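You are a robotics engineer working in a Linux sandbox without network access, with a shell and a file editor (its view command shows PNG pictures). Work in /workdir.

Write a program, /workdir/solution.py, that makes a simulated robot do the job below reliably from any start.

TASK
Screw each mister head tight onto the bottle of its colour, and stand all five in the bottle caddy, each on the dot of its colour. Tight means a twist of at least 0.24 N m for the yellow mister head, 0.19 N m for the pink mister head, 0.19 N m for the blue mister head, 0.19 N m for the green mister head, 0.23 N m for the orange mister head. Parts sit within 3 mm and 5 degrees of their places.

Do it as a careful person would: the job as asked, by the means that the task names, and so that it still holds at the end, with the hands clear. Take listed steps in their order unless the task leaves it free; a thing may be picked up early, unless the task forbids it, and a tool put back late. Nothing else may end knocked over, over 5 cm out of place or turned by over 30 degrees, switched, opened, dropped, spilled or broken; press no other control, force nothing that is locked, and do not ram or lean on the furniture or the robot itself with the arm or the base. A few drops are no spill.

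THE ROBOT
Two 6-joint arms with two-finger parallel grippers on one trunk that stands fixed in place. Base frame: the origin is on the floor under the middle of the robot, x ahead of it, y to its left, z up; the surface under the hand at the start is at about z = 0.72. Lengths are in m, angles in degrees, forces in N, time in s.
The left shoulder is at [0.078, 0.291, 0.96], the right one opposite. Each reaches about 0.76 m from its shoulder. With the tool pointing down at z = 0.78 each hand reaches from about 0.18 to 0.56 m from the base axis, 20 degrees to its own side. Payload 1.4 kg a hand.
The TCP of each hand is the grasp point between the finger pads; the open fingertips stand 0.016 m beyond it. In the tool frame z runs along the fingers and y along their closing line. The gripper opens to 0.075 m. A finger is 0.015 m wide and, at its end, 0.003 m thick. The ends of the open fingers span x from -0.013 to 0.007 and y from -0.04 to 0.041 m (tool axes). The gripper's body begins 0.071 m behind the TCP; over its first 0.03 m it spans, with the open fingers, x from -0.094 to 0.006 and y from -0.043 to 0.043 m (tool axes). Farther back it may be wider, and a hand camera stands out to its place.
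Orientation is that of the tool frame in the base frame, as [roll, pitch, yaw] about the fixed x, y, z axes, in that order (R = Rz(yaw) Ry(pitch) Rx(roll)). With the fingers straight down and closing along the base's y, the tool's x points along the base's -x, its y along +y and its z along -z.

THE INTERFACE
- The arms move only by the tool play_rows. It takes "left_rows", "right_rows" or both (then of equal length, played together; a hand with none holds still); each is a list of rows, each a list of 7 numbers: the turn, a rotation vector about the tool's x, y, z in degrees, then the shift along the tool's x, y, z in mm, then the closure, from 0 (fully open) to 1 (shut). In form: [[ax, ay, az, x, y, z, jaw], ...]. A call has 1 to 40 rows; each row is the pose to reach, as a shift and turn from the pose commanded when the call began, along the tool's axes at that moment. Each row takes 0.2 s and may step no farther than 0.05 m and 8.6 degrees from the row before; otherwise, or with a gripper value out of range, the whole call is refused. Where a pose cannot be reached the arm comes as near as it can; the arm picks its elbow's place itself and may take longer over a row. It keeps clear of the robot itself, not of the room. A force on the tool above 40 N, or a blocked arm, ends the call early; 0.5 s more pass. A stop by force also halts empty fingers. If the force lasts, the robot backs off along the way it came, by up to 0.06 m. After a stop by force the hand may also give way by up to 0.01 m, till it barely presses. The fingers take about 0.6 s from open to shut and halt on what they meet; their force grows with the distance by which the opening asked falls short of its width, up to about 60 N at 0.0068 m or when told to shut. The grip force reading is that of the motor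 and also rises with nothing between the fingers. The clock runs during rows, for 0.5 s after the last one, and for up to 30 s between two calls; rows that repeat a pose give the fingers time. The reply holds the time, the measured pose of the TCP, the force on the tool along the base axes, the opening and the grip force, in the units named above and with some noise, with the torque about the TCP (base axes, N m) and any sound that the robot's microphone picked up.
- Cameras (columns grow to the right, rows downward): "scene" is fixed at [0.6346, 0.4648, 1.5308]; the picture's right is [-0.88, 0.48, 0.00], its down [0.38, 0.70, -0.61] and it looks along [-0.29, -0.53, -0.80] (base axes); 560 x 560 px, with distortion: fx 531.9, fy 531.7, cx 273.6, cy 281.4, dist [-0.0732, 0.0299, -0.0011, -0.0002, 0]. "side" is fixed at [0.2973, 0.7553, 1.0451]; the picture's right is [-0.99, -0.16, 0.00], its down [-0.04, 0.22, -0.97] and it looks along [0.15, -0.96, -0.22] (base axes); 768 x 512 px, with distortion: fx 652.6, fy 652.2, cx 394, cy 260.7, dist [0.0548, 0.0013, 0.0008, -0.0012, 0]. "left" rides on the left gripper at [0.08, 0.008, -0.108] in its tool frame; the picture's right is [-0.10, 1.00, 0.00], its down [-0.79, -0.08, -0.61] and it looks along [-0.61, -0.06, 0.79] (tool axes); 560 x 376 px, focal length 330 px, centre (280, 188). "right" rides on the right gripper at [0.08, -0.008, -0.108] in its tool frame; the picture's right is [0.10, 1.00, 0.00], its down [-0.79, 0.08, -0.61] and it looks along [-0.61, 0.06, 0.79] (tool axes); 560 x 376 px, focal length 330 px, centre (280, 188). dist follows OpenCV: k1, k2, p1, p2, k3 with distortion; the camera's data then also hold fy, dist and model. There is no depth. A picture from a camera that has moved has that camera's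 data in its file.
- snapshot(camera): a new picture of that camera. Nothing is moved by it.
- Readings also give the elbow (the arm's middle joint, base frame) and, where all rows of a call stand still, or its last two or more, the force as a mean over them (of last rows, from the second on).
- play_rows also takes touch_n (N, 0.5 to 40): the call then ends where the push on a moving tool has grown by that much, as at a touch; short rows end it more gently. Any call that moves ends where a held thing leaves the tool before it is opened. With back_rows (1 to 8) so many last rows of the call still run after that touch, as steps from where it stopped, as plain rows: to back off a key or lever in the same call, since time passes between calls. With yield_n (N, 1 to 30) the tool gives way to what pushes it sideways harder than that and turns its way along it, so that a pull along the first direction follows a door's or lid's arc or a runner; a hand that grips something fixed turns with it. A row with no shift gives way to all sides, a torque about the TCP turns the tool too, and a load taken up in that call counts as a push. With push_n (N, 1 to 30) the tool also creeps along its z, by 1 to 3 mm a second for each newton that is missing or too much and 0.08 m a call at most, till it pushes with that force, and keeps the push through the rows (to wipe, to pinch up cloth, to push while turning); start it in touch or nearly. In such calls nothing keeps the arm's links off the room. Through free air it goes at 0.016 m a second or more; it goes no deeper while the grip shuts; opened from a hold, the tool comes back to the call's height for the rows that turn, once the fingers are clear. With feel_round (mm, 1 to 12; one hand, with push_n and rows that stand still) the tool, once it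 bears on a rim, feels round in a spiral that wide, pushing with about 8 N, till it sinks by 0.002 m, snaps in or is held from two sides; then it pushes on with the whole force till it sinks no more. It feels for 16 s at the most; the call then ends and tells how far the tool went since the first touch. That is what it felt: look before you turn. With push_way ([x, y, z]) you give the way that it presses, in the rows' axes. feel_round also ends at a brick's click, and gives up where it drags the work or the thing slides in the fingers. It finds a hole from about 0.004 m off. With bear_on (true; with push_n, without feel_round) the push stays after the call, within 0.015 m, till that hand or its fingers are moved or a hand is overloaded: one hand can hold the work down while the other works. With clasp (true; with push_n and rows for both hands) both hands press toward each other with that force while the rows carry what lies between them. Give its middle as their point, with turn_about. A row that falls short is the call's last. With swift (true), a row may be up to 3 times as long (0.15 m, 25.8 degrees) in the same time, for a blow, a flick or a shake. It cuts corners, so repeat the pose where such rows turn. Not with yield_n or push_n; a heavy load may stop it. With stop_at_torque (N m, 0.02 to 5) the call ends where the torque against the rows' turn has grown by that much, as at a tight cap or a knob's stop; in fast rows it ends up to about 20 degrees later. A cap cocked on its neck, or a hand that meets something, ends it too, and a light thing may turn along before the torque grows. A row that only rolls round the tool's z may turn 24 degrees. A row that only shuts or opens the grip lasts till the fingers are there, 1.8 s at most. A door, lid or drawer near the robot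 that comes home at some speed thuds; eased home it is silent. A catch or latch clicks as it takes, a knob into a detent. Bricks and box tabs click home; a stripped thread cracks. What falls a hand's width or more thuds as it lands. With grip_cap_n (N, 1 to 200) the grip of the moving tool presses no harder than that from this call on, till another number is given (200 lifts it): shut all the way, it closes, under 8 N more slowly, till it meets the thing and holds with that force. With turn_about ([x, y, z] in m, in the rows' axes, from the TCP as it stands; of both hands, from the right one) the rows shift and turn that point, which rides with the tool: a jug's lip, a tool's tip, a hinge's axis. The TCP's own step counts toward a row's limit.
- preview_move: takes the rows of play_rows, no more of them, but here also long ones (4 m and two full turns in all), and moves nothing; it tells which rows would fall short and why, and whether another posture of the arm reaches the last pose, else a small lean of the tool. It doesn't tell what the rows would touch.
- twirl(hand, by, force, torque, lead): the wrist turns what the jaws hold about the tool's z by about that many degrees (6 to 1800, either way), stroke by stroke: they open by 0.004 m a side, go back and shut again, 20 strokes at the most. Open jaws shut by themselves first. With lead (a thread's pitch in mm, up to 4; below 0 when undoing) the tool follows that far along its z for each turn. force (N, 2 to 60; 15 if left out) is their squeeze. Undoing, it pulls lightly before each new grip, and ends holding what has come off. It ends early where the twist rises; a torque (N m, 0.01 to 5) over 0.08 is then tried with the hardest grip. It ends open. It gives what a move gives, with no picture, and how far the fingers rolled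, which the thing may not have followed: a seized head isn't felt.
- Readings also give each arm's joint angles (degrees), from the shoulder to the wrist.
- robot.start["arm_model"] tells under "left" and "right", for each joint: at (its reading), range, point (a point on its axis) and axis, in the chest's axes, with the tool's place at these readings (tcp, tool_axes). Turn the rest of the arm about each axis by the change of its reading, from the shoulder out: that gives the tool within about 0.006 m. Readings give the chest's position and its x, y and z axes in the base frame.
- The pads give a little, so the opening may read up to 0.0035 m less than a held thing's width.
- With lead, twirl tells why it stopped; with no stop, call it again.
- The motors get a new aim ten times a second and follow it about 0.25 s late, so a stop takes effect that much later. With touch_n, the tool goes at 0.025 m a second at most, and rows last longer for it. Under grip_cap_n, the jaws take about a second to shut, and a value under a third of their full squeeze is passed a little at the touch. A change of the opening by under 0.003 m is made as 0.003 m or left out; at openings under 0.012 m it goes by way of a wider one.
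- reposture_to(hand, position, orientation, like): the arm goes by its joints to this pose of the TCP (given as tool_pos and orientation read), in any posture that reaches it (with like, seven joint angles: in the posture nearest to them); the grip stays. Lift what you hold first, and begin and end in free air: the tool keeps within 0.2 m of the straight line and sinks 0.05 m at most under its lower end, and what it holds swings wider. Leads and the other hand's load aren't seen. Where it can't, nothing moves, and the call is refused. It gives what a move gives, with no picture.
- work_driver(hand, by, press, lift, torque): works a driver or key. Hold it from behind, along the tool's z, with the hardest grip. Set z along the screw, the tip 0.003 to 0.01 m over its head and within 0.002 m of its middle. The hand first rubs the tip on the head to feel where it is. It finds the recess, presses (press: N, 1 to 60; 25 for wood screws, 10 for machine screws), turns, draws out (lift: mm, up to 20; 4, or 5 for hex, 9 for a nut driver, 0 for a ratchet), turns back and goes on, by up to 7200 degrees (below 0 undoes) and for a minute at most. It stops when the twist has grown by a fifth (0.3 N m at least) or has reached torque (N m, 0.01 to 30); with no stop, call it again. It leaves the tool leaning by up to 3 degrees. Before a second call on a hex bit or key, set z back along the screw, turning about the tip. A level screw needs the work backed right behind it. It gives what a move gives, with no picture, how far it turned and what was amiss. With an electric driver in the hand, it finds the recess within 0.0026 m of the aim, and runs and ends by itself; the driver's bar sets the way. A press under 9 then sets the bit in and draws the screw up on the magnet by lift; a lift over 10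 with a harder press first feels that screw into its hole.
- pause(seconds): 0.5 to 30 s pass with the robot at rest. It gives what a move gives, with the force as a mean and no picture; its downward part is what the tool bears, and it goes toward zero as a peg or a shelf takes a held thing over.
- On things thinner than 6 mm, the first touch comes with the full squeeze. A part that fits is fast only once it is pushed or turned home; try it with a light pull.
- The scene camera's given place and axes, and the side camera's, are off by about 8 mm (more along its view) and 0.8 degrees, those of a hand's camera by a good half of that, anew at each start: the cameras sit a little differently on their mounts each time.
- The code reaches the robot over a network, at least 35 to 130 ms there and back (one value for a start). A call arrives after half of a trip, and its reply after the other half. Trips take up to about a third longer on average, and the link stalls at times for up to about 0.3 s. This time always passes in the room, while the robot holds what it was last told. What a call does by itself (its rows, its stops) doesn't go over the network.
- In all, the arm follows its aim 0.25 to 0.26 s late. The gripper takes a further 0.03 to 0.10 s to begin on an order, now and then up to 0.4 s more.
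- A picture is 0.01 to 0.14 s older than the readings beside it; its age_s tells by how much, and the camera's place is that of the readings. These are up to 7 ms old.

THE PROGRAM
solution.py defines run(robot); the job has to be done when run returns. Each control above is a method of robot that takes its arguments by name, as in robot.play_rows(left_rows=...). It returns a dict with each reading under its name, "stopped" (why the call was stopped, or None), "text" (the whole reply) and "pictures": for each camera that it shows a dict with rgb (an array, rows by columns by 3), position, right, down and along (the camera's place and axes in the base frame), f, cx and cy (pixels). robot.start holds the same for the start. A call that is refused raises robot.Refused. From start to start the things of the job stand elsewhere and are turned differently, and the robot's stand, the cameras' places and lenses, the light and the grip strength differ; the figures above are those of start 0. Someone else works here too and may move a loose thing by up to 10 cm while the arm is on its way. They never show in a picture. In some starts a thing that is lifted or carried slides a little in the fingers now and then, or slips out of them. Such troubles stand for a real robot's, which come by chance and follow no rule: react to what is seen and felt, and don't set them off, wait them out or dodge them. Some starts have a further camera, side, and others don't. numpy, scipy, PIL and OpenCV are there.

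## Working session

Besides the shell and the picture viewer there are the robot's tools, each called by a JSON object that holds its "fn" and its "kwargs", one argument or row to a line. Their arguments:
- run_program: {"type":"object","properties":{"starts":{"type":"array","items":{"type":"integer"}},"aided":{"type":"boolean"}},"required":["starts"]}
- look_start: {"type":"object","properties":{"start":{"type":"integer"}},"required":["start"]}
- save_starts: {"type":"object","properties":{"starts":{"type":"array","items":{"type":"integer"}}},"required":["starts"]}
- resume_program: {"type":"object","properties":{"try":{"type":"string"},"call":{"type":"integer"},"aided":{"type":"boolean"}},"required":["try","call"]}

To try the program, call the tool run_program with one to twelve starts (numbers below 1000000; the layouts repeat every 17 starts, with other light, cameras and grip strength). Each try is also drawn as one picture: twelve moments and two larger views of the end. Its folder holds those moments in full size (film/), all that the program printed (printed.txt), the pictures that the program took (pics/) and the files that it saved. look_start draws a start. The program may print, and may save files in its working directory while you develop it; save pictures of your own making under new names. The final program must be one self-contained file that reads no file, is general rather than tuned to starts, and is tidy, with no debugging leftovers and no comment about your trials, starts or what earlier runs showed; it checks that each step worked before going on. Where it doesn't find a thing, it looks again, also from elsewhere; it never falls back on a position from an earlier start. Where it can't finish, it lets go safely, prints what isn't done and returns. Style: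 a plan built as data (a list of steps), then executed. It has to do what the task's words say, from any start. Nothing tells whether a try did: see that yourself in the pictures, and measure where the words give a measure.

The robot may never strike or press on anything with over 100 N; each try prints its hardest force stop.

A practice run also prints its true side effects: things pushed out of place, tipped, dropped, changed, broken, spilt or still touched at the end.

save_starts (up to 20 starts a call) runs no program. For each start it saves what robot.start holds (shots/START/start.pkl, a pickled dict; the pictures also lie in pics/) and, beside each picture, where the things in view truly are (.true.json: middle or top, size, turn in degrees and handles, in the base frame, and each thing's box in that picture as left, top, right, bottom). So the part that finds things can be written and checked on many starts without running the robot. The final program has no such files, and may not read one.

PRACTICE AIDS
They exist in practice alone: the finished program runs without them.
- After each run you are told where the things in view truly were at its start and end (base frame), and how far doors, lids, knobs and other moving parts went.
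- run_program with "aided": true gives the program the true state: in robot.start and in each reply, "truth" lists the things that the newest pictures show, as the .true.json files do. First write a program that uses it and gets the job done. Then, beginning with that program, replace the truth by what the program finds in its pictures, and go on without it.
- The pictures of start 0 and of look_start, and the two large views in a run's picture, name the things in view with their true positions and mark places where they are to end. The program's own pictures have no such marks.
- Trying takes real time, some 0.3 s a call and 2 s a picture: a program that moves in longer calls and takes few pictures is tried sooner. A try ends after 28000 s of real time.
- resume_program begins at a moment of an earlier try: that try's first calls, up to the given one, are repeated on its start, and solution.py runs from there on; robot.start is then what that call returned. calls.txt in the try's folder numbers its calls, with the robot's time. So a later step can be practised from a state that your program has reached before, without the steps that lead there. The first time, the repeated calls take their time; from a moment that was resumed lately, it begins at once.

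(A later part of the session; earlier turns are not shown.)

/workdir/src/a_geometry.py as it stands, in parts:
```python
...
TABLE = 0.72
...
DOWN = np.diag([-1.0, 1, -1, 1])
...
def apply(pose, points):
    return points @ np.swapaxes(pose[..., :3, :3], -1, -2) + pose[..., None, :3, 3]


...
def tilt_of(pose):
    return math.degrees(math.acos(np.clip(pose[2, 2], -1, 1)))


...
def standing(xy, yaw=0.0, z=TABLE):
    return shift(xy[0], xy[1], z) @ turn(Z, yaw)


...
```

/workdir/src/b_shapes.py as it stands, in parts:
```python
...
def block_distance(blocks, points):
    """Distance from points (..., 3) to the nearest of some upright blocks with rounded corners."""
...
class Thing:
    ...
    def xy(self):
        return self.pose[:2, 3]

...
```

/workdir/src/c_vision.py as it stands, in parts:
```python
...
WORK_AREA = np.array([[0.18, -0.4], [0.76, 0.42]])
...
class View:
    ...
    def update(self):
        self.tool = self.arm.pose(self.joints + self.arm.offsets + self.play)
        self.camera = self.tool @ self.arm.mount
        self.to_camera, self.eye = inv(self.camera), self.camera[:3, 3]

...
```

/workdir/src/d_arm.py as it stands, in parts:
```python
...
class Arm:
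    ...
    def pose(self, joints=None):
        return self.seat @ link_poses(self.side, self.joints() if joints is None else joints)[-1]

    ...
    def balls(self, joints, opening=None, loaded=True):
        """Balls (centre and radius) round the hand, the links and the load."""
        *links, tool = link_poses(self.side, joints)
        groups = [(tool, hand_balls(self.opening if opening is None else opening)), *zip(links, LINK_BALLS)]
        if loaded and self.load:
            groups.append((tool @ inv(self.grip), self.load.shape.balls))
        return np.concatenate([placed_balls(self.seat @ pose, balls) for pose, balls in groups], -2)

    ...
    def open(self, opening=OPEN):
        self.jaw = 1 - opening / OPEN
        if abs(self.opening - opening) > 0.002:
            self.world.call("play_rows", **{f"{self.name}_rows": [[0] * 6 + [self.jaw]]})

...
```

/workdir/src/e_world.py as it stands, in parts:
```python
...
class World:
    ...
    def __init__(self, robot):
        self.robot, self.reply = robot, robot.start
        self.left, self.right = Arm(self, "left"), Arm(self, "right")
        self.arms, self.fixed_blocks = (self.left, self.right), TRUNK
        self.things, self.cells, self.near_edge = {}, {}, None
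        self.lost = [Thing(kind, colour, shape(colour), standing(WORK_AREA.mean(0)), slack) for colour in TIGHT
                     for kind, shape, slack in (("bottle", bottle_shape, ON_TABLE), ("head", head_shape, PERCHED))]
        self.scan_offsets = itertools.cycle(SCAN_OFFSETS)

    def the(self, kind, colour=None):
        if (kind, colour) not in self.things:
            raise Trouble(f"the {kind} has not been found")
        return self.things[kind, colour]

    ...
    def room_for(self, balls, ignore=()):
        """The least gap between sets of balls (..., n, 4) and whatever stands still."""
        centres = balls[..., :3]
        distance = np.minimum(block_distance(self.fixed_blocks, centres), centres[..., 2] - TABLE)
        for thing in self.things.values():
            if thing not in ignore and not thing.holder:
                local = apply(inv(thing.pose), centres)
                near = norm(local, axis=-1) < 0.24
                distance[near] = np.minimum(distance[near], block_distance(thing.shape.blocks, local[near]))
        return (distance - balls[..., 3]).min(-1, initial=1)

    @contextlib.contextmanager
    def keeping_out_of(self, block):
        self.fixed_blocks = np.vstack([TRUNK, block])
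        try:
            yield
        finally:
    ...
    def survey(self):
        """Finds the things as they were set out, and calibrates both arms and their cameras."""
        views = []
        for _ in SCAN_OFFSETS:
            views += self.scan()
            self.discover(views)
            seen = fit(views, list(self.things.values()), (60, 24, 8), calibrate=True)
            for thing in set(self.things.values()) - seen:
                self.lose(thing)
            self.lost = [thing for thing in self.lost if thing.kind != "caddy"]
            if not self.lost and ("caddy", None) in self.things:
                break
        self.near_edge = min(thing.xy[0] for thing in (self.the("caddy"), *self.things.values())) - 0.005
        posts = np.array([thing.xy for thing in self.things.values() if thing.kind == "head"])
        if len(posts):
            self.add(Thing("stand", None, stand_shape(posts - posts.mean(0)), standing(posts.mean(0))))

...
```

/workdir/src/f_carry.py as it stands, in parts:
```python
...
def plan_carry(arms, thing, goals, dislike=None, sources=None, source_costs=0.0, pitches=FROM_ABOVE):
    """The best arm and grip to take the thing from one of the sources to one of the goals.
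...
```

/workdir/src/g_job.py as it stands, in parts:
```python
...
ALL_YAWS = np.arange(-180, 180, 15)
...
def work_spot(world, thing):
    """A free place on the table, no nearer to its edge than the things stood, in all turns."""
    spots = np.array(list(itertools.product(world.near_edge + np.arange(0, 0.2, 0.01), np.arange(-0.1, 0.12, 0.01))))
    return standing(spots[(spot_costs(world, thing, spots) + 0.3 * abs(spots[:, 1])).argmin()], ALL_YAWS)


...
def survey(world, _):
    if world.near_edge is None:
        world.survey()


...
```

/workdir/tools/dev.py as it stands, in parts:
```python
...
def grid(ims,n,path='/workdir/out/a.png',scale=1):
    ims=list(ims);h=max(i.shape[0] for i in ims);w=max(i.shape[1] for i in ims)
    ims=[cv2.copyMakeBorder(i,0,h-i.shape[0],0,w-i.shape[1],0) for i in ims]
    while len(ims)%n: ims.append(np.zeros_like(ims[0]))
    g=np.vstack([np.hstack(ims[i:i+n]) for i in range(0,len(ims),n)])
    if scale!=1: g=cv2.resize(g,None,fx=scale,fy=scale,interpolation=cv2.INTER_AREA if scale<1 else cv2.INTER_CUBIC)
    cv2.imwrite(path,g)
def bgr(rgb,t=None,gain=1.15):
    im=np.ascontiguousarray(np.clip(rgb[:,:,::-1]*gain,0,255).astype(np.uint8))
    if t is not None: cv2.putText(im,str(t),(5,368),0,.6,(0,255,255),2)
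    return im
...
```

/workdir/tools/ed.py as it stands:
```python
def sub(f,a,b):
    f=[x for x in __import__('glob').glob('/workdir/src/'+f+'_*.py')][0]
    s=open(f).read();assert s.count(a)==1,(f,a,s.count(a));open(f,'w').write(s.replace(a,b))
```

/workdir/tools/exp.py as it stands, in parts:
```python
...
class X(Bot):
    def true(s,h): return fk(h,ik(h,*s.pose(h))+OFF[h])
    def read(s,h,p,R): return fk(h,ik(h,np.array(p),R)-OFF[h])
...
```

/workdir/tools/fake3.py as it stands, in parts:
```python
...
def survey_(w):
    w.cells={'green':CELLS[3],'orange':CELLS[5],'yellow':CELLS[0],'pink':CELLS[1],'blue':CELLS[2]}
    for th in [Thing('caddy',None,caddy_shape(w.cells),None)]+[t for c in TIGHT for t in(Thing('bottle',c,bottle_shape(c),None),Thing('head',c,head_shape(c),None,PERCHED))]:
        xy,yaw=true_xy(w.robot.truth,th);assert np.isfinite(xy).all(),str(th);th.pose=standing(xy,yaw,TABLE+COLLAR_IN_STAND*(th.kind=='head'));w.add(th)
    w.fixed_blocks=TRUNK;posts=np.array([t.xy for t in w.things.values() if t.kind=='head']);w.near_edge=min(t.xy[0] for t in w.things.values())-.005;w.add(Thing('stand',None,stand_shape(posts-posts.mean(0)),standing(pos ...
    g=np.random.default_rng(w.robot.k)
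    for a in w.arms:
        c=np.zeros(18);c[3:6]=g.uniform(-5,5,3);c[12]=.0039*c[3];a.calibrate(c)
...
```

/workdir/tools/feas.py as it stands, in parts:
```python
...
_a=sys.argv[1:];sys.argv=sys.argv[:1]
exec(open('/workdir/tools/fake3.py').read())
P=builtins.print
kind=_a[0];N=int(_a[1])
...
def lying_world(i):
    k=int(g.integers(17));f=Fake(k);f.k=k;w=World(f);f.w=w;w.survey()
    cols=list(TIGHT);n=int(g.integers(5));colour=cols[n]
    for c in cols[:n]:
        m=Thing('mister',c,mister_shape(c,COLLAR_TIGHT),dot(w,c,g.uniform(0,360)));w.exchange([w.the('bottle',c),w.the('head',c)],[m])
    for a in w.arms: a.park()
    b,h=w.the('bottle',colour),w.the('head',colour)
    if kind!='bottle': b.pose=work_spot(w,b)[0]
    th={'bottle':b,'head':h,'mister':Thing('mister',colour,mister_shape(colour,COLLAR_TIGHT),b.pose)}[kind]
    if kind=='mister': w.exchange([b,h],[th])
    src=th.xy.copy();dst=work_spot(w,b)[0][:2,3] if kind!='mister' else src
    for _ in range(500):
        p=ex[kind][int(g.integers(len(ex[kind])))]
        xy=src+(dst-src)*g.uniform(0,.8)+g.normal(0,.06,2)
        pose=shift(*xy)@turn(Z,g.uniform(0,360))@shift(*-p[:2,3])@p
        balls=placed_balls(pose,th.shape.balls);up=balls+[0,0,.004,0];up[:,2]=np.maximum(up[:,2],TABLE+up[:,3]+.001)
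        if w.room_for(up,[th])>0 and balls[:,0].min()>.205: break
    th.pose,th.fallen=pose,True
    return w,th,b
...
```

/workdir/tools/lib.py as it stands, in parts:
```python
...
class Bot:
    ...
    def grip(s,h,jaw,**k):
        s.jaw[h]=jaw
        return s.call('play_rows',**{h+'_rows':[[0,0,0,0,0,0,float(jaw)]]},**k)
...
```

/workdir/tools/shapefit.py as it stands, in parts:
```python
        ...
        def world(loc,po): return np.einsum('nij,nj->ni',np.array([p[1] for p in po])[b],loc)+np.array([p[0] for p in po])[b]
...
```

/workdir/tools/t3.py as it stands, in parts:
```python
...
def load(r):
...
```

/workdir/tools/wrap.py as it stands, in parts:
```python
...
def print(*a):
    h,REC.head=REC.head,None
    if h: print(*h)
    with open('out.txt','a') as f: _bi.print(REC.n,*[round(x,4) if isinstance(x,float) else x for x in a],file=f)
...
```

```bash
cd /workdir; sed -i 's/^P=builtins.print/P=builtins.print;LOG=[]/' tools/feas.py; sed -i 's/^P(kind,.*$//' tools/feas.py; (timeout 550 python tools/feas.py bottle 40 > out/f1.txt 2>&1 &  timeout 550 python tools/feas.py head 40 > out/f2.txt 2>&1; wait); cat out/f1.txt out/f2.txt
```

```text
[0.22 0.14] dir    4 cost  15.4 l h0.080 p70 t1.8 |[0.26 0.04] dir  116 cost  10.5 l h0.080 p-60 t1.7
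[0.37 0.25] dir -119 cost   0.3 l h0.080 p50 t1.7 |[0.3  0.08] dir -170 cost  67.0 l h0.080 p-10 t1.8
[0.27 0.06] dir  -64 cost  17.2 r h0.080 p-30 t1.4 |[0.57 0.07] dir  -52 cost  17.8 r h0.080 p-60 t1.3
[0.28 0.11] dir  -77 cost   3.8 l h0.080 p70 t2.2 |[0.32 0.05] dir -152 cost  20.0 r h0.080 p-10 t2.8
[0.35 0.22] dir -117 cost   0.3 l h0.080 p50 t2.3 |[0.29 0.05] dir  132 cost  26.2 r h0.080 p60 t3.1
[0.39 0.04] dir -176 cost   1.3 l h0.080 p60 t2.4 |[0.3 0.1] dir  -76 cost   4.1 l h0.080 p70 t2.0
[0.3  0.18] dir   62 cost   0.3 l h0.080 p50 t1.6 |[0.55 0.04] dir -159 cost   2.3 l h0.080 p-50 t2.0
[0.37 0.31] dir   14 cost   2.2 l h0.080 p70 t2.0 |[0.54 0.19] dir  169 cost  12.9 l h0.040 p-40 t2.9
[0.65 0.14] dir   38 cost  26.1 l h0.080 p50 t1.6 |[0.26 0.23] dir   46 cost   0.3 l h0.080 p50 t1.6
[0.44 0.18] dir  -42 cost   3.5 r h0.080 p-40 t1.8 |[0.38 0.16] dir  133 cost   1.5 l h0.080 p-50 t1.8
[0.29 0.07] dir -102 cost   0.4 l h0.080 p60 t2.0 |[0.34 0.17] dir -177 cost  19.0 l h0.080 p-30 t2.2
[0.31 0.23] dir  169 cost  26.0 r h0.080 p20 t2.1 |[0.27 0.2 ] dir  -26 cost  26.0 r h0.080 p30 t1.1
[0.25 0.18] dir  -64 cost   1.4 l h0.080 p60 t1.9 |[0.25 0.13] dir  -71 cost   1.1 r h0.080 p-40 t1.2
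[0.33 0.21] dir  143 cost   7.5 l h0.080 p70 t1.9 |[0.25 0.  ] dir  -61 cost   0.3 r h0.080 p-40 t2.3
[0.32 0.26] dir  102 cost   0.3 l h0.080 p50 t2.1 |[0.36 0.24] dir  108 cost   0.8 l h0.080 p50 t1.9
[0.29 0.26] dir   64 cost   0.3 l h0.080 p50 t1.5 |[0.62 0.05] dir  -88 cost   1.2 r h0.040 p-40 t2.0
[0.33 0.29] dir  102 cost   0.3 l h0.080 p50 t1.3 |[0.4  0.31] dir  -26 cost   1.5 l h0.080 p70 t1.9
[0.28 0.05] dir  105 cost   3.0 l h0.080 p-50 t2.6 |[0.45 0.22] dir   57 cost   0.5 l h0.080 p70 t2.0
[0.55 0.08] dir  -16 cost  26.2 r h0.080 p60 t1.5 |[0.67 0.1 ] dir   68 cost  12.1 l h0.080 p-60 t1.9
[0.32 0.19] dir  -13 cost  26.1 r h0.080 p40 t1.9 |[0.51 0.15] dir  -60 cost   2.5 r h0.080 p-30 t1.1
[ 0.51 -0.04] dir   81 cost   3.5 l h0.004 p-55 t0.6 |[ 0.31 -0.13] dir  113 cost   5.1 l h0.004 p-55 t0.6
[ 0.25 -0.09] dir -127 cost 174.4 l h0.004 p-55 t0.6 |[ 0.28 -0.14] dir  -57 cost  18.7 r h0.004 p-65 t0.6
[ 0.5  -0.04] dir   37 cost  50.6 l h0.004 p-65 t0.5 |[ 0.3 -0.1] dir -176 cost 108.5 l h0.004 p-55 t0.5
[ 0.34 -0.01] dir -102 cost 103.9 l h0.004 p-55 t0.7 |[ 0.26 -0.13] dir  -88 cost   3.2 r h0.004 p-55 t0.6
[ 0.36 -0.26] dir  -37 cost 190.2 r h0.004 p-85 t0.9 |[ 0.4  -0.32] dir   65 cost  25.9 l h0.041 p0 t0.8
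[ 0.29 -0.14] dir   -3 cost  76.0 l h0.004 p-85 t0.8 |[ 0.29 -0.09] dir   78 cost  27.6 l h0.004 p-55 t0.8
[ 0.3  -0.14] dir  -98 cost   8.8 r h0.004 p-55 t0.9 |[ 0.28 -0.22] dir  -14 cost  49.8 r h0.004 p-65 t0.9
[ 0.27 -0.09] dir   64 cost   5.8 l h0.004 p-65 t1.0 |[0.27 0.11] dir -153 cost 110.7 l h0.041 p0 t1.1
[ 0.27 -0.25] dir -174 cost  28.9 l h0.004 p-55 t0.9 |[ 0.36 -0.28] dir -136 cost   3.4 r h0.004 p-55 t0.8
[ 0.37 -0.25] dir -116 cost   7.1 r h0.004 p-55 t0.8 |[ 0.27 -0.12] dir  113 cost   4.1 l h0.004 p-55 t0.9
[ 0.34 -0.2 ] dir -156 cost  19.1 r h0.041 p70 t0.9 |[ 0.58 -0.12] dir   18 cost  26.2 l h0.041 p70 t0.8
[ 0.32 -0.24] dir  -45 cost 205.6 r h0.004 p-55 t0.9 |[ 0.38 -0.09] dir  150 cost  18.6 r h0.004 p-55 t0.9
[ 0.64 -0.05] dir   78 cost  26.0 l h0.041 p20 t0.9 |[ 0.26 -0.12] dir  -53 cost   4.6 r h0.004 p-65 t0.8
[ 0.46 -0.23] dir  -83 cost   4.7 r h0.004 p-55 t0.9 |[ 0.26 -0.14] dir  -69 cost  29.3 r h0.004 p-55 t0.9
[ 0.4  -0.27] dir -107 cost   6.0 r h0.004 p-55 t0.5 |[0.27 0.07] dir  158 cost  24.5 l h0.041 p40 t0.8
[ 0.57 -0.01] dir  104 cost   3.5 l h0.004 p-55 t0.6 |[ 0.59 -0.08] dir -126 cost  21.1 r h0.004 p-55 t0.6
[0.29 0.06] dir  132 cost   5.7 l h0.004 p-55 t0.5 |[ 0.29 -0.13] dir   73 cost   6.8 l h0.004 p-65 t0.8
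[0.32 0.02] dir  132 cost  13.4 l h0.004 p-55 t0.7 |[ 0.58 -0.05] dir  101 cost   7.7 l h0.004 p-55 t0.6
[ 0.26 -0.11] dir -111 cost  37.8 r h0.041 p40 t0.6 |[ 0.35 -0.18] dir -174 cost  28.6 r h0.004 p-75 t0.8
[ 0.56 -0.15] dir  -30 cost 155.5 r h0.004 p-85 t1.0 |[ 0.32 -0.05] dir   19 cost  28.9 l h0.004 p-55 t0.8
```

```bash
cd /workdir; python - <<'EOF'
exec(open('/workdir/tools/dev.py').read())
ims=[]
for k in (0,2,5,7,9,14):
    s=pickle.load(open(f'shots/{k}/start.pkl','rb'));ims.append(cv2.resize(bgr(s['pictures']['scene']['rgb'],gain=1),(420,420)))
grid(ims,3)
for k in range(17):
    T={}
    for f in glob.glob(f'/workdir/shots/{k}/pics/*.true.json'): T.update({t['name']:t for t in json.load(open(f))['things']})
    B=np.array([t['centre'][:2] for n,t in T.items() if 'mister bottle' in n]);H=np.array([t['centre'][:2] for n,t in T.items() if 'mister head' in n])
    print(k,'B',B.min(0).round(2),B.max(0).round(2),'H',H.min(0).round(2),H.max(0).round(2),'C',np.round(T['bottle caddy']['centre'][:2],2),[(n[:14],*[round(x,2) for x in t['centre'][:2]],round(t['size'][2],2)) for n,t in T.items() if 'mister' not in n and 'caddy' not in n and 'stand' not in n])
EOF
```

```text
Traceback (most recent call last):
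  File "<stdin>", line 10, in <module>
KeyError: 'size'
```

View /workdir/out/a.png

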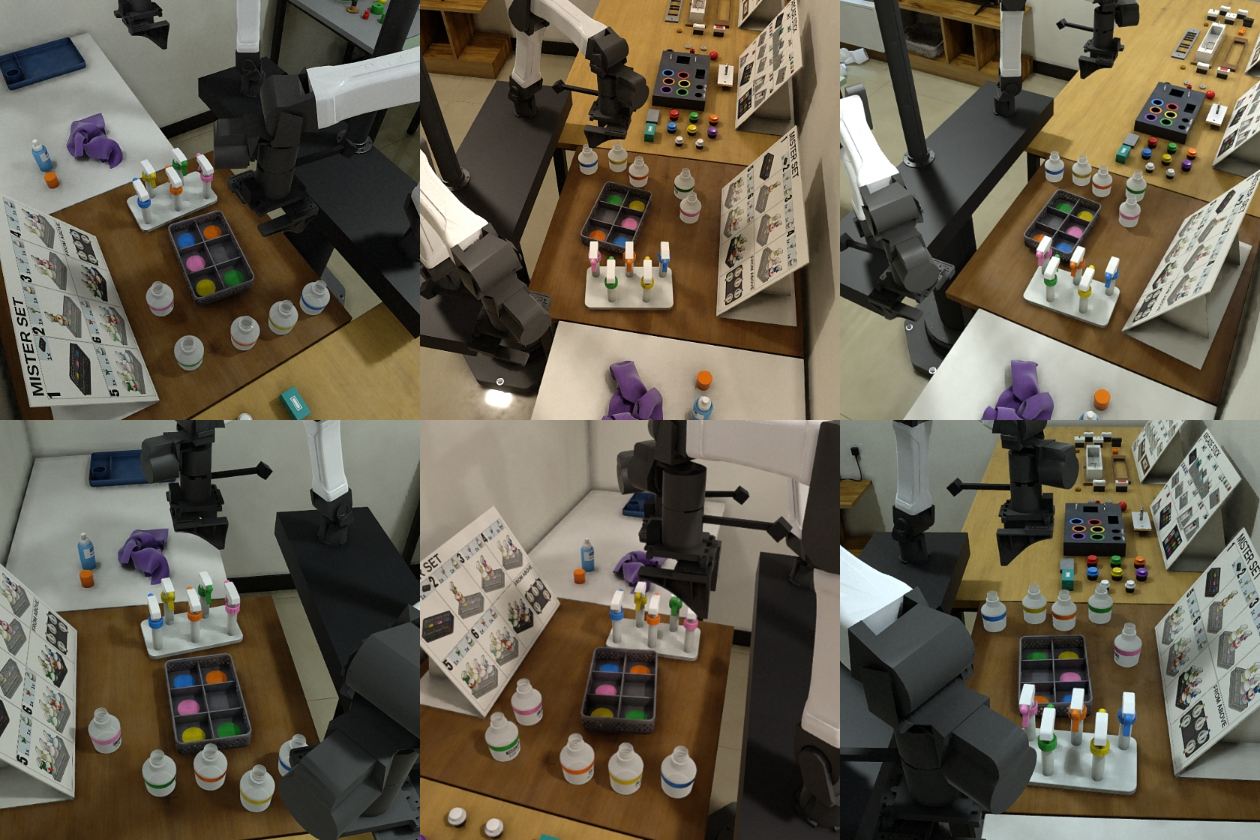

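```bash
cd /workdir; python - <<'EOF'
exec(open('/workdir/tools/dev.py').read())
for k in range(17):
    T={}
    for f in glob.glob(f'/workdir/shots/{k}/pics/*.true.json'): T.update({t['name']:t for t in json.load(open(f))['things']})
    B=np.array([t['centre'][:2] for n,t in T.items() if 'mister bottle' in n]);H=np.array([t['centre'][:2] for n,t in T.items() if 'mister head' in n])
    print(k,'B',B.min(0).round(2),B.max(0).round(2),'H',H.min(0).round(2),H.max(0).round(2),'C',np.round(T['bottle caddy']['centre'][:2],2),round(T['bottle caddy']['yaw']))
    if k in (0,2):print([{a:b for a,b in t.items() if a!='box'} for n,t in T.items() if 'mister bottle' not in n and 'mister head' not in n and 'caddy' not in n])
EOF
```

```text
0 B [0.26 0.1 ] [0.54 0.26] H [ 0.31 -0.18] [ 0.48 -0.13] C [0.4  0.05] -99
[{'name': 'screen cloth', 'centre': [0.501, -0.467, 0.741], 'corners': [[0.452, -0.366, 0.721], [0.431, -0.604, 0.721], [0.523, -0.598, 0.729], [0.569, -0.43, 0.736]], 'top_z': 0.778, 'own_corners': [[0.494, -0.351, 0.721], [0.483, -0.453, 0.721], [0.431, -0.604, 0.721], [0.548, -0.413, 0.747]], 'lies_open': 0.26}, {'name': 'battery pack', 'centre': [0.418, 0.407, 0.736], 'size': [0.054, 0.03, 0.033], 'yaw': -90.0, 'tilt': 0, 'foot_top_z': [0.72, 0.753]}, {'name': 'white arcade button', 'centre': [0.513, 0.385, 0.734], 'size': [0.028, 0.028, 0.028], 'yaw': -90.0, 'tilt': 0, 'foot_top_z': [0.72, 0.748]}, {'name': 'drip stand', 'centre': [0.394, -0.156, 0.768], 'size': [0.12, 0.216, 0.096], 'yaw': -90.0, 'tilt': 0, 'foot_top_z': [0.72, 0.816]}, {'name': 'blue arcade button', 'centre': [0.483, 0.445, 0.734], 'size': [0.034, 0.034, 0.028], 'yaw': -90.0, 'tilt': 0, 'foot_top_z': [0.72, 0.749]}]
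1 B [0.26 0.21] [0.57 0.26] H [ 0.35 -0.2 ] [ 0.52 -0.14] C [0.44 0.04] -89
2 B [0.26 0.1 ] [0.57 0.26] H [ 0.36 -0.19] [ 0.53 -0.12] C [0.38 0.04] -99
[{'name': 'screen cloth', 'centre': [0.501, -0.467, 0.741], 'corners': [[0.452, -0.366, 0.721], [0.431, -0.604, 0.721], [0.523, -0.598, 0.729], [0.569, -0.43, 0.736]], 'top_z': 0.778, 'own_corners': [[0.494, -0.351, 0.721], [0.483, -0.453, 0.721], [0.431, -0.604, 0.721], [0.548, -0.413, 0.747]], 'lies_open': 0.26}, {'name': 'battery pack', 'centre': [0.418, 0.407, 0.736], 'size': [0.054, 0.03, 0.033], 'yaw': -90.0, 'tilt': 0, 'foot_top_z': [0.72, 0.753]}, {'name': 'drip stand', 'centre': [0.449, -0.162, 0.768], 'size': [0.12, 0.216, 0.096], 'yaw': -80.0, 'tilt': 0, 'foot_top_z': [0.72, 0.816]}, {'name': 'white arcade button', 'centre': [0.513, 0.385, 0.734], 'size': [0.028, 0.028, 0.028], 'yaw': -90.0, 'tilt': 0, 'foot_top_z': [0.72, 0.748]}, {'name': 'blue arcade button', 'centre': [0.483, 0.445, 0.734], 'size': [0.034, 0.034, 0.028], 'yaw': -90.0, 'tilt': 0, 'foot_top_z': [0.72, 0.749]}]
3 B [0.26 0.21] [0.57 0.26] H [ 0.4 -0.2] [ 0.57 -0.15] C [0.39 0.03] -68
4 B [0.26 0.14] [0.56 0.26] H [ 0.29 -0.2 ] [ 0.46 -0.13] C [0.4  0.04] -98
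5 B [0.26 0.15] [0.52 0.26] H [ 0.4  -0.18] [ 0.57 -0.12] C [0.38 0.05] -92
6 B [0.35 0.1 ] [0.66 0.27] H [ 0.36 -0.17] [ 0.52 -0.12] C [0.48 0.04] -94
7 B [0.26 0.11] [0.6  0.26] H [ 0.32 -0.19] [ 0.49 -0.13] C [0.4  0.05] -88
8 B [0.26 0.12] [0.52 0.26] H [ 0.38 -0.18] [ 0.55 -0.13] C [0.39 0.04] -87
9 B [0.26 0.15] [0.57 0.24] H [ 0.3  -0.19] [ 0.46 -0.13] C [0.41 0.04] -79
10 B [0.26 0.18] [0.56 0.26] H [ 0.41 -0.19] [ 0.58 -0.14] C [0.39 0.04] -79
11 B [0.25 0.21] [0.57 0.26] H [ 0.33 -0.19] [ 0.49 -0.13] C [0.43 0.05] -84
12 B [0.26 0.2 ] [0.58 0.25] H [ 0.34 -0.19] [ 0.5  -0.12] C [0.41 0.05] -88
13 B [0.26 0.13] [0.56 0.26] H [ 0.39 -0.2 ] [ 0.56 -0.14] C [0.39 0.04] -92
14 B [0.25 0.11] [0.55 0.26] H [ 0.36 -0.2 ] [ 0.53 -0.14] C [0.4  0.04] -86
15 B [0.26 0.14] [0.56 0.26] H [ 0.3  -0.19] [ 0.47 -0.14] C [0.44 0.03] -91
16 B [0.26 0.19] [0.56 0.26] H [ 0.25 -0.18] [ 0.42 -0.13] C [0.46 0.03] -86
```

```bash
cd /workdir; python - <<'EOF'
exec(open('/workdir/tools/ed.py').read())
sub('e','self.things, self.cells, self.near_edge = {}, {}, None','self.things, self.cells, self.area = {}, {}, []    # area: the corners of where the things were set out')
sub('e','''        self.near_edge = min(thing.xy[0] for thing in (self.the("caddy"), *self.things.values())) - 0.005
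''','''        places = [thing.xy for thing in (self.the("caddy"), *self.things.values())]
        self.area = [np.min(places, 0) - 0.005, np.max(places, 0)]
''')
sub('e','''        """The least gap between sets of balls (..., n, 4) and whatever stands still."""
        centres = balls[..., :3]
        distance = np.minimum(block_distance(self.fixed_blocks, centres), centres[..., 2] - TABLE)
        for thing in self.things.values():
            if thing not in ignore and not thing.holder:
                local = apply(inv(thing.pose), centres)
                near = norm(local, axis=-1) < 0.24
                distance[near] = np.minimum(distance[near], block_distance(thing.shape.blocks, local[near]))
''','''        """The least gap between sets of balls (..., n, 4) and whatever stands still.

        Behind and beside the known things others may stand, so there the table counts as rising.
        """
        centres, loose = balls[..., :3], [thing for thing in self.things.values() if not thing.holder]
        x, y, z = np.moveaxis(centres, -1, 0)
        known = np.array([*(self.area or WORK_AREA), *(thing.xy for thing in loose)])
        beyond = np.maximum(x - known[:, 0].max(), np.maximum(y - known[:, 1].max(), known[:, 1].min() - y))
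        distance = np.minimum(block_distance(self.fixed_blocks, centres), z - TABLE - np.clip(beyond - 0.06, 0, 0.13))
        for thing in loose:
            if thing not in ignore:
                local = apply(inv(thing.pose), centres)
                near = norm(local, axis=-1) < 0.24
                distance[near] = np.minimum(distance[near], block_distance(thing.shape.blocks, local[near]))
''')
sub('g','''    spots = np.array(list(itertools.product(world.near_edge + np.arange(0, 0.2, 0.01), np.arange(-0.1, 0.12, 0.01))))''','''    spots = np.array(list(itertools.product(world.area[0][0] + np.arange(0, 0.2, 0.01), np.arange(-0.1, 0.12, 0.01))))''')
sub('g','if world.near_edge is None:','if not world.area:')
s=open('tools/fake3.py').read();a="w.near_edge=min(t.xy[0] for t in w.things.values())-.005";assert a in s
open('tools/fake3.py','w').write(s.replace(a,"Q=[t.xy for t in w.things.values()];w.area=[np.min(Q,0)-.005,np.max(Q,0)]"))
s=open('tools/feas.py').read().replace("balls[:,0].min()>.205","balls[:,0].min()>w.area[0][0]-.05 and balls[:,0].max()<w.area[0][0]+.37")
open('tools/feas.py','w').write(s)
EOF
cat > tools/feas2.py <<'EOF'
exec(open('/workdir/tools/feas.py').read().split("if __name__")[0])
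def free_spots(world,thing,radius,n=10):
    spots=np.stack(np.meshgrid(*np.linspace(*world.area,16).T),-1).reshape(-1,2)
    room=world.room_for(np.c_[spots,np.full((len(spots),2),(TABLE+.1,0))][:,None]-[0,0,.07,0],[thing])
    out=[]
    for k in np.argsort(-room):
        if room[k]>radius and all(norm(spots[k]-s)>.06 for s in out): out.append(spots[k])
    return np.array(out[:n])
def room(world,thing,spots):
    return np.min([block_distance(t.shape.blocks,apply(inv(t.pose),np.c_[spots,np.full(len(spots),TABLE+.02)])) for t in world.things.values() if t is not thing and not t.holder],0)
def free_spots(world,thing,radius,n=10):
    spots=np.stack(np.meshgrid(*np.linspace(*world.area,16).T),-1).reshape(-1,2)
    r=room(world,thing,spots);out=[]
    for k in np.argsort(-r):
        if r[k]>radius and all(norm(spots[k]-s)>.06 for s in out): out.append(spots[k])
    return np.array(out[:n])
if __name__=='__main__':
  for i in range(N):
    w,th,b=lying_world(i);t0=time.time()
    S=free_spots(w,th,.045)
    c0=plan_carry(w.arms,th,work_spot(w,th))
    c=plan_carry(w.arms,th,standing(S.T[...,None],ALL_YAWS).reshape(-1,4,4));t1=time.time()-t0
    c2=plan_carry(w.arms,th,th.pose[None])
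    T=c.grip@DOWN;d=th.pose[:3,2]
    P(f'{th.xy.round(2)} {math.degrees(math.atan2(d[1],d[0])):4.0f} n{len(S)} direct {c0.cost:4.1f} any {c.cost:4.1f} {c.arm.name[0]} h{c.how.height:.2f} p{tilt_of(T)*np.sign(T[2,0]):.0f} pick {c2.cost/2:.1f} t{t1:.0f}',end=' |' if i%2==0 else '\n',flush=True)
EOF
(timeout 550 python tools/feas2.py bottle 40 > out/f1.txt 2>&1 &  timeout 550 python tools/feas2.py mister 20 > out/f2.txt 2>&1; wait); cat out/f1.txt out/f2.txt
```

```text
[0.22 0.14]    4 n10 direct 15.4 any  7.9 r h0.08 p-70 pick 2.5 t10 |[0.26 0.04]  116 n10 direct 10.5 any  3.3 l h0.04 p-50 pick 0.5 t10
[0.37 0.25] -119 n10 direct  0.3 any  0.2 r h0.08 p-40 pick 0.1 t9 |[0.3  0.08] -170 n10 direct 67.0 any 31.3 r h0.08 p-80 pick 8.0 t7
[0.27 0.06]  -64 n10 direct 17.2 any  3.2 r h0.08 p-60 pick 0.2 t9 |[0.57 0.07]  -52 n10 direct 17.8 any  3.0 r h0.08 p-70 pick 2.2 t9
[0.28 0.11]  -77 n10 direct  3.8 any  3.8 l h0.08 p70 pick 1.8 t8 |[0.32 0.05] -152 n10 direct 20.0 any 20.0 r h0.08 p-10 pick 0.4 t12
[0.35 0.22] -117 n10 direct  0.3 any  0.3 r h0.08 p-40 pick 0.2 t15 |[0.29 0.05]  132 n10 direct 26.2 any  7.6 l h0.08 p-70 pick 0.5 t13
[0.39 0.04] -176 n10 direct  1.3 any  1.3 l h0.08 p60 pick 0.2 t9 |[0.3 0.1]  -76 n10 direct  4.1 any  4.1 l h0.08 p70 pick 2.2 t15
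[0.3  0.18]   62 n10 direct  0.5 any  0.5 l h0.08 p70 pick 0.3 t15 |[0.55 0.04] -159 n10 direct  2.3 any  1.1 r h0.04 p-50 pick 0.2 t14
[0.3  0.09]  163 n10 direct 32.5 any 26.9 r h0.08 p120 pick 0.8 t9 |[0.38 0.21] -163 n10 direct  7.7 any  7.7 l h0.08 p60 pick 0.6 t12
[0.3  0.29]  165 n10 direct 20.5 any 20.5 l h0.08 p50 pick 10.9 t17 |[ 0.29 -0.02]  135 n10 direct 42.2 any  5.9 l h0.08 p-70 pick 0.4 t11
[0.47 0.16]   49 n10 direct  0.7 any  0.7 l h0.08 p70 pick 0.3 t10 |[0.48 0.17]   52 n10 direct  2.7 any  2.7 l h0.08 p70 pick 0.7 t8
[0.38 0.19] -179 n10 direct  1.2 any  1.1 r h0.08 p70 pick 0.6 t8 |[0.34 0.21]  119 n10 direct  1.4 any  1.4 l h0.08 p70 pick 0.6 t10
[0.36 0.13]  112 n10 direct  3.8 any  2.3 l h0.04 p-50 pick 0.3 t6 |[0.57 0.01]  158 n10 direct  9.5 any  1.8 r h0.04 p-50 pick 0.5 t8
[0.29 0.02] -110 n10 direct  0.8 any  0.3 r h0.08 p-40 pick 0.1 t8 |[0.32 0.18]   87 n10 direct  0.8 any  0.8 l h0.08 p70 pick 0.2 t7
[0.52 0.12]  143 n10 direct 26.0 any 10.2 l h0.04 p-50 pick 1.1 t12 |[0.25 0.  ]  -61 n10 direct  0.3 any  0.3 r h0.04 p-40 pick 0.2 t7
[0.32 0.26]  102 n10 direct 15.6 any 15.6 l h0.08 p20 pick 0.8 t10 |[0.36 0.24]  108 n10 direct 22.3 any  8.4 l h0.08 p-80 pick 1.0 t8
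[0.29 0.26]   64 n10 direct 20.0 any 19.6 l h0.08 p-50 pick 1.6 t10 |[0.62 0.05]  -88 n10 direct  1.2 any  1.2 r h0.04 p-40 pick 0.7 t5
[0.29 0.1 ] -176 n10 direct 14.9 any 14.9 l h0.08 p10 pick 12.6 t9 |[0.44 0.17]   22 n10 direct 22.1 any 21.2 l h0.08 p70 pick 21.0 t8
[0.43 0.23]    3 n10 direct 19.6 any 11.2 l h0.08 p80 pick 0.3 t7 |[0.57 0.14] -126 n10 direct  9.0 any  9.0 r h0.08 p-10 pick 1.9 t9
[0.28 0.01]   71 n10 direct  0.4 any  0.4 l h0.08 p-40 pick 0.2 t10 |[0.34 0.14]  145 n10 direct 11.6 any  1.3 l h0.08 p-70 pick 0.2 t7
[0.31 0.12]  174 n10 direct 11.3 any 11.3 l h0.08 p70 pick 1.8 t7 |[0.59 0.18]   63 n10 direct 16.2 any  7.3 l h0.08 p-70 pick 0.5 t7
[ 0.24 -0.01]  -47 n10 direct 12.4 any  3.7 r h0.08 p-65 pick 2.7 t10 |[0.24 0.  ]  -55 n10 direct  5.6 any  5.0 r h0.08 p-55 pick 3.9 t9
[ 0.27 -0.03]  -98 n10 direct 15.5 any  2.9 r h0.08 p-65 pick 2.7 t10 |[ 0.26 -0.03]  -68 n10 direct  3.3 any  3.7 r h0.08 p-55 pick 2.6 t7
[0.24 0.04]  -33 n10 direct 37.7 any 11.0 r h0.08 p-65 pick 2.8 t8 |[ 0.27 -0.01]   33 n10 direct 14.0 any  3.9 l h0.08 p-75 pick 2.8 t9
[ 0.22 -0.01]  -19 n10 direct 162.5 any  9.6 r h0.08 p-75 pick 2.9 t10 |[ 0.22 -0.07]  -62 n10 direct  4.6 any  2.9 r h0.08 p-65 pick 2.6 t8
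[0.26 0.05]  -96 n10 direct  9.5 any  2.9 r h0.08 p-55 pick 2.6 t7 |[0.24 0.09]  -66 n10 direct 18.0 any  5.2 r h0.08 p-55 pick 2.7 t14
[0.27 0.  ]  -98 n10 direct  4.8 any  2.8 r h0.08 p-65 pick 2.7 t16 |[0.32 0.01] -149 n10 direct 48.3 any 30.2 l h0.08 p-95 pick 2.8 t12
[ 0.34 -0.06]  171 n10 direct 172.4 any 166.9 l h0.08 p-55 pick 3.1 t14 |[0.29 0.05]  -84 n10 direct 86.7 any  3.4 r h0.08 p-65 pick 2.8 t13
[0.23 0.03]  -78 n10 direct 33.1 any  3.2 r h0.08 p-65 pick 2.7 t10 |[ 0.25 -0.09]  -50 n10 direct 33.5 any 14.2 r h0.08 p-65 pick 2.7 t12
[0.31 0.1 ]  132 n10 direct 51.7 any  5.8 l h0.08 p-75 pick 3.0 t11 |[ 0.37 -0.07]  100 n10 direct  4.0 any  2.9 l h0.08 p-55 pick 2.6 t6
[ 0.26 -0.16]  109 n10 direct 43.5 any  2.9 l h0.08 p-55 pick 2.6 t8 |[ 0.27 -0.03]   80 n10 direct  8.9 any  4.1 l h0.08 p-55 pick 2.7 t10
```

```bash
cd /workdir; grep -n -A12 "def spot_costs" src_v18/g_job.py; grep -n -A16 "def room_for" src_v18/e_world.py; grep -h -B3 -A8 "has been moved" runs/018*/out.txt | cut -c1-150 | head -60
```

```text
17:def spot_costs(world, thing, spots):
18-    """What it costs to screw a head on at each of these places."""
19-    ignore = [thing, world.things.get(("head", thing.colour))]
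20-    height = COLLAR_RESTING + GRASPS["head"].height
21-    tools = standing(spots.T)[:, None] @ shift(z=height) @ pointing(STROKE[::3])
22-    footprint = np.c_[spots, np.full((len(spots), 2), (TABLE + 0.06, 0.03))][:, None]
23-    return (world.right.strain(tools, GRASPS["head"].opening, ignore).max(-1)
24-            + crowding(world.room_for(footprint - [0, 0, 0.03, 0.03], [thing]) - 0.042))
25-
26-
27-def work_spot(world, thing):
28-    """A free place on the table, no nearer to its edge than the things stood."""
29-    spots = np.array(list(itertools.product(world.near_edge + np.arange(0, 0.2, 0.01), np.arange(-0.1, 0.12, 0.01))))
47:    def room_for(self, balls, ignore=()):
48-        """The least gap between sets of balls (..., n, 4) and whatever stands still."""
49-        centres = balls[..., :3]
50-        blocks = np.vstack([self.fixed_blocks, *(POST + [*xy, TABLE, 0, 0, 0, 0] for xy in self.posts)])
51-        distance = np.minimum(block_distance(blocks, centres), centres[..., 2] - TABLE)
52-        for thing in self.things.values():
53-            if thing not in ignore and not thing.holder:
54-                local = apply(inv(thing.pose), centres)
55-                near = norm(local, axis=-1) < 0.22
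56-                distance[near] = np.minimum(distance[near], block_distance(thing.shape.blocks, local[near]))
57-        return (distance - balls[..., 3]).min(-1, initial=1)
58-
59-    def scan(self, arm, offset=(0, 0, 0)):
60-        views = []
61-        arm.other.park()
62-        arm.open()
63-        for *position, heading, pitch, roll in SCAN[arm.name]:
```

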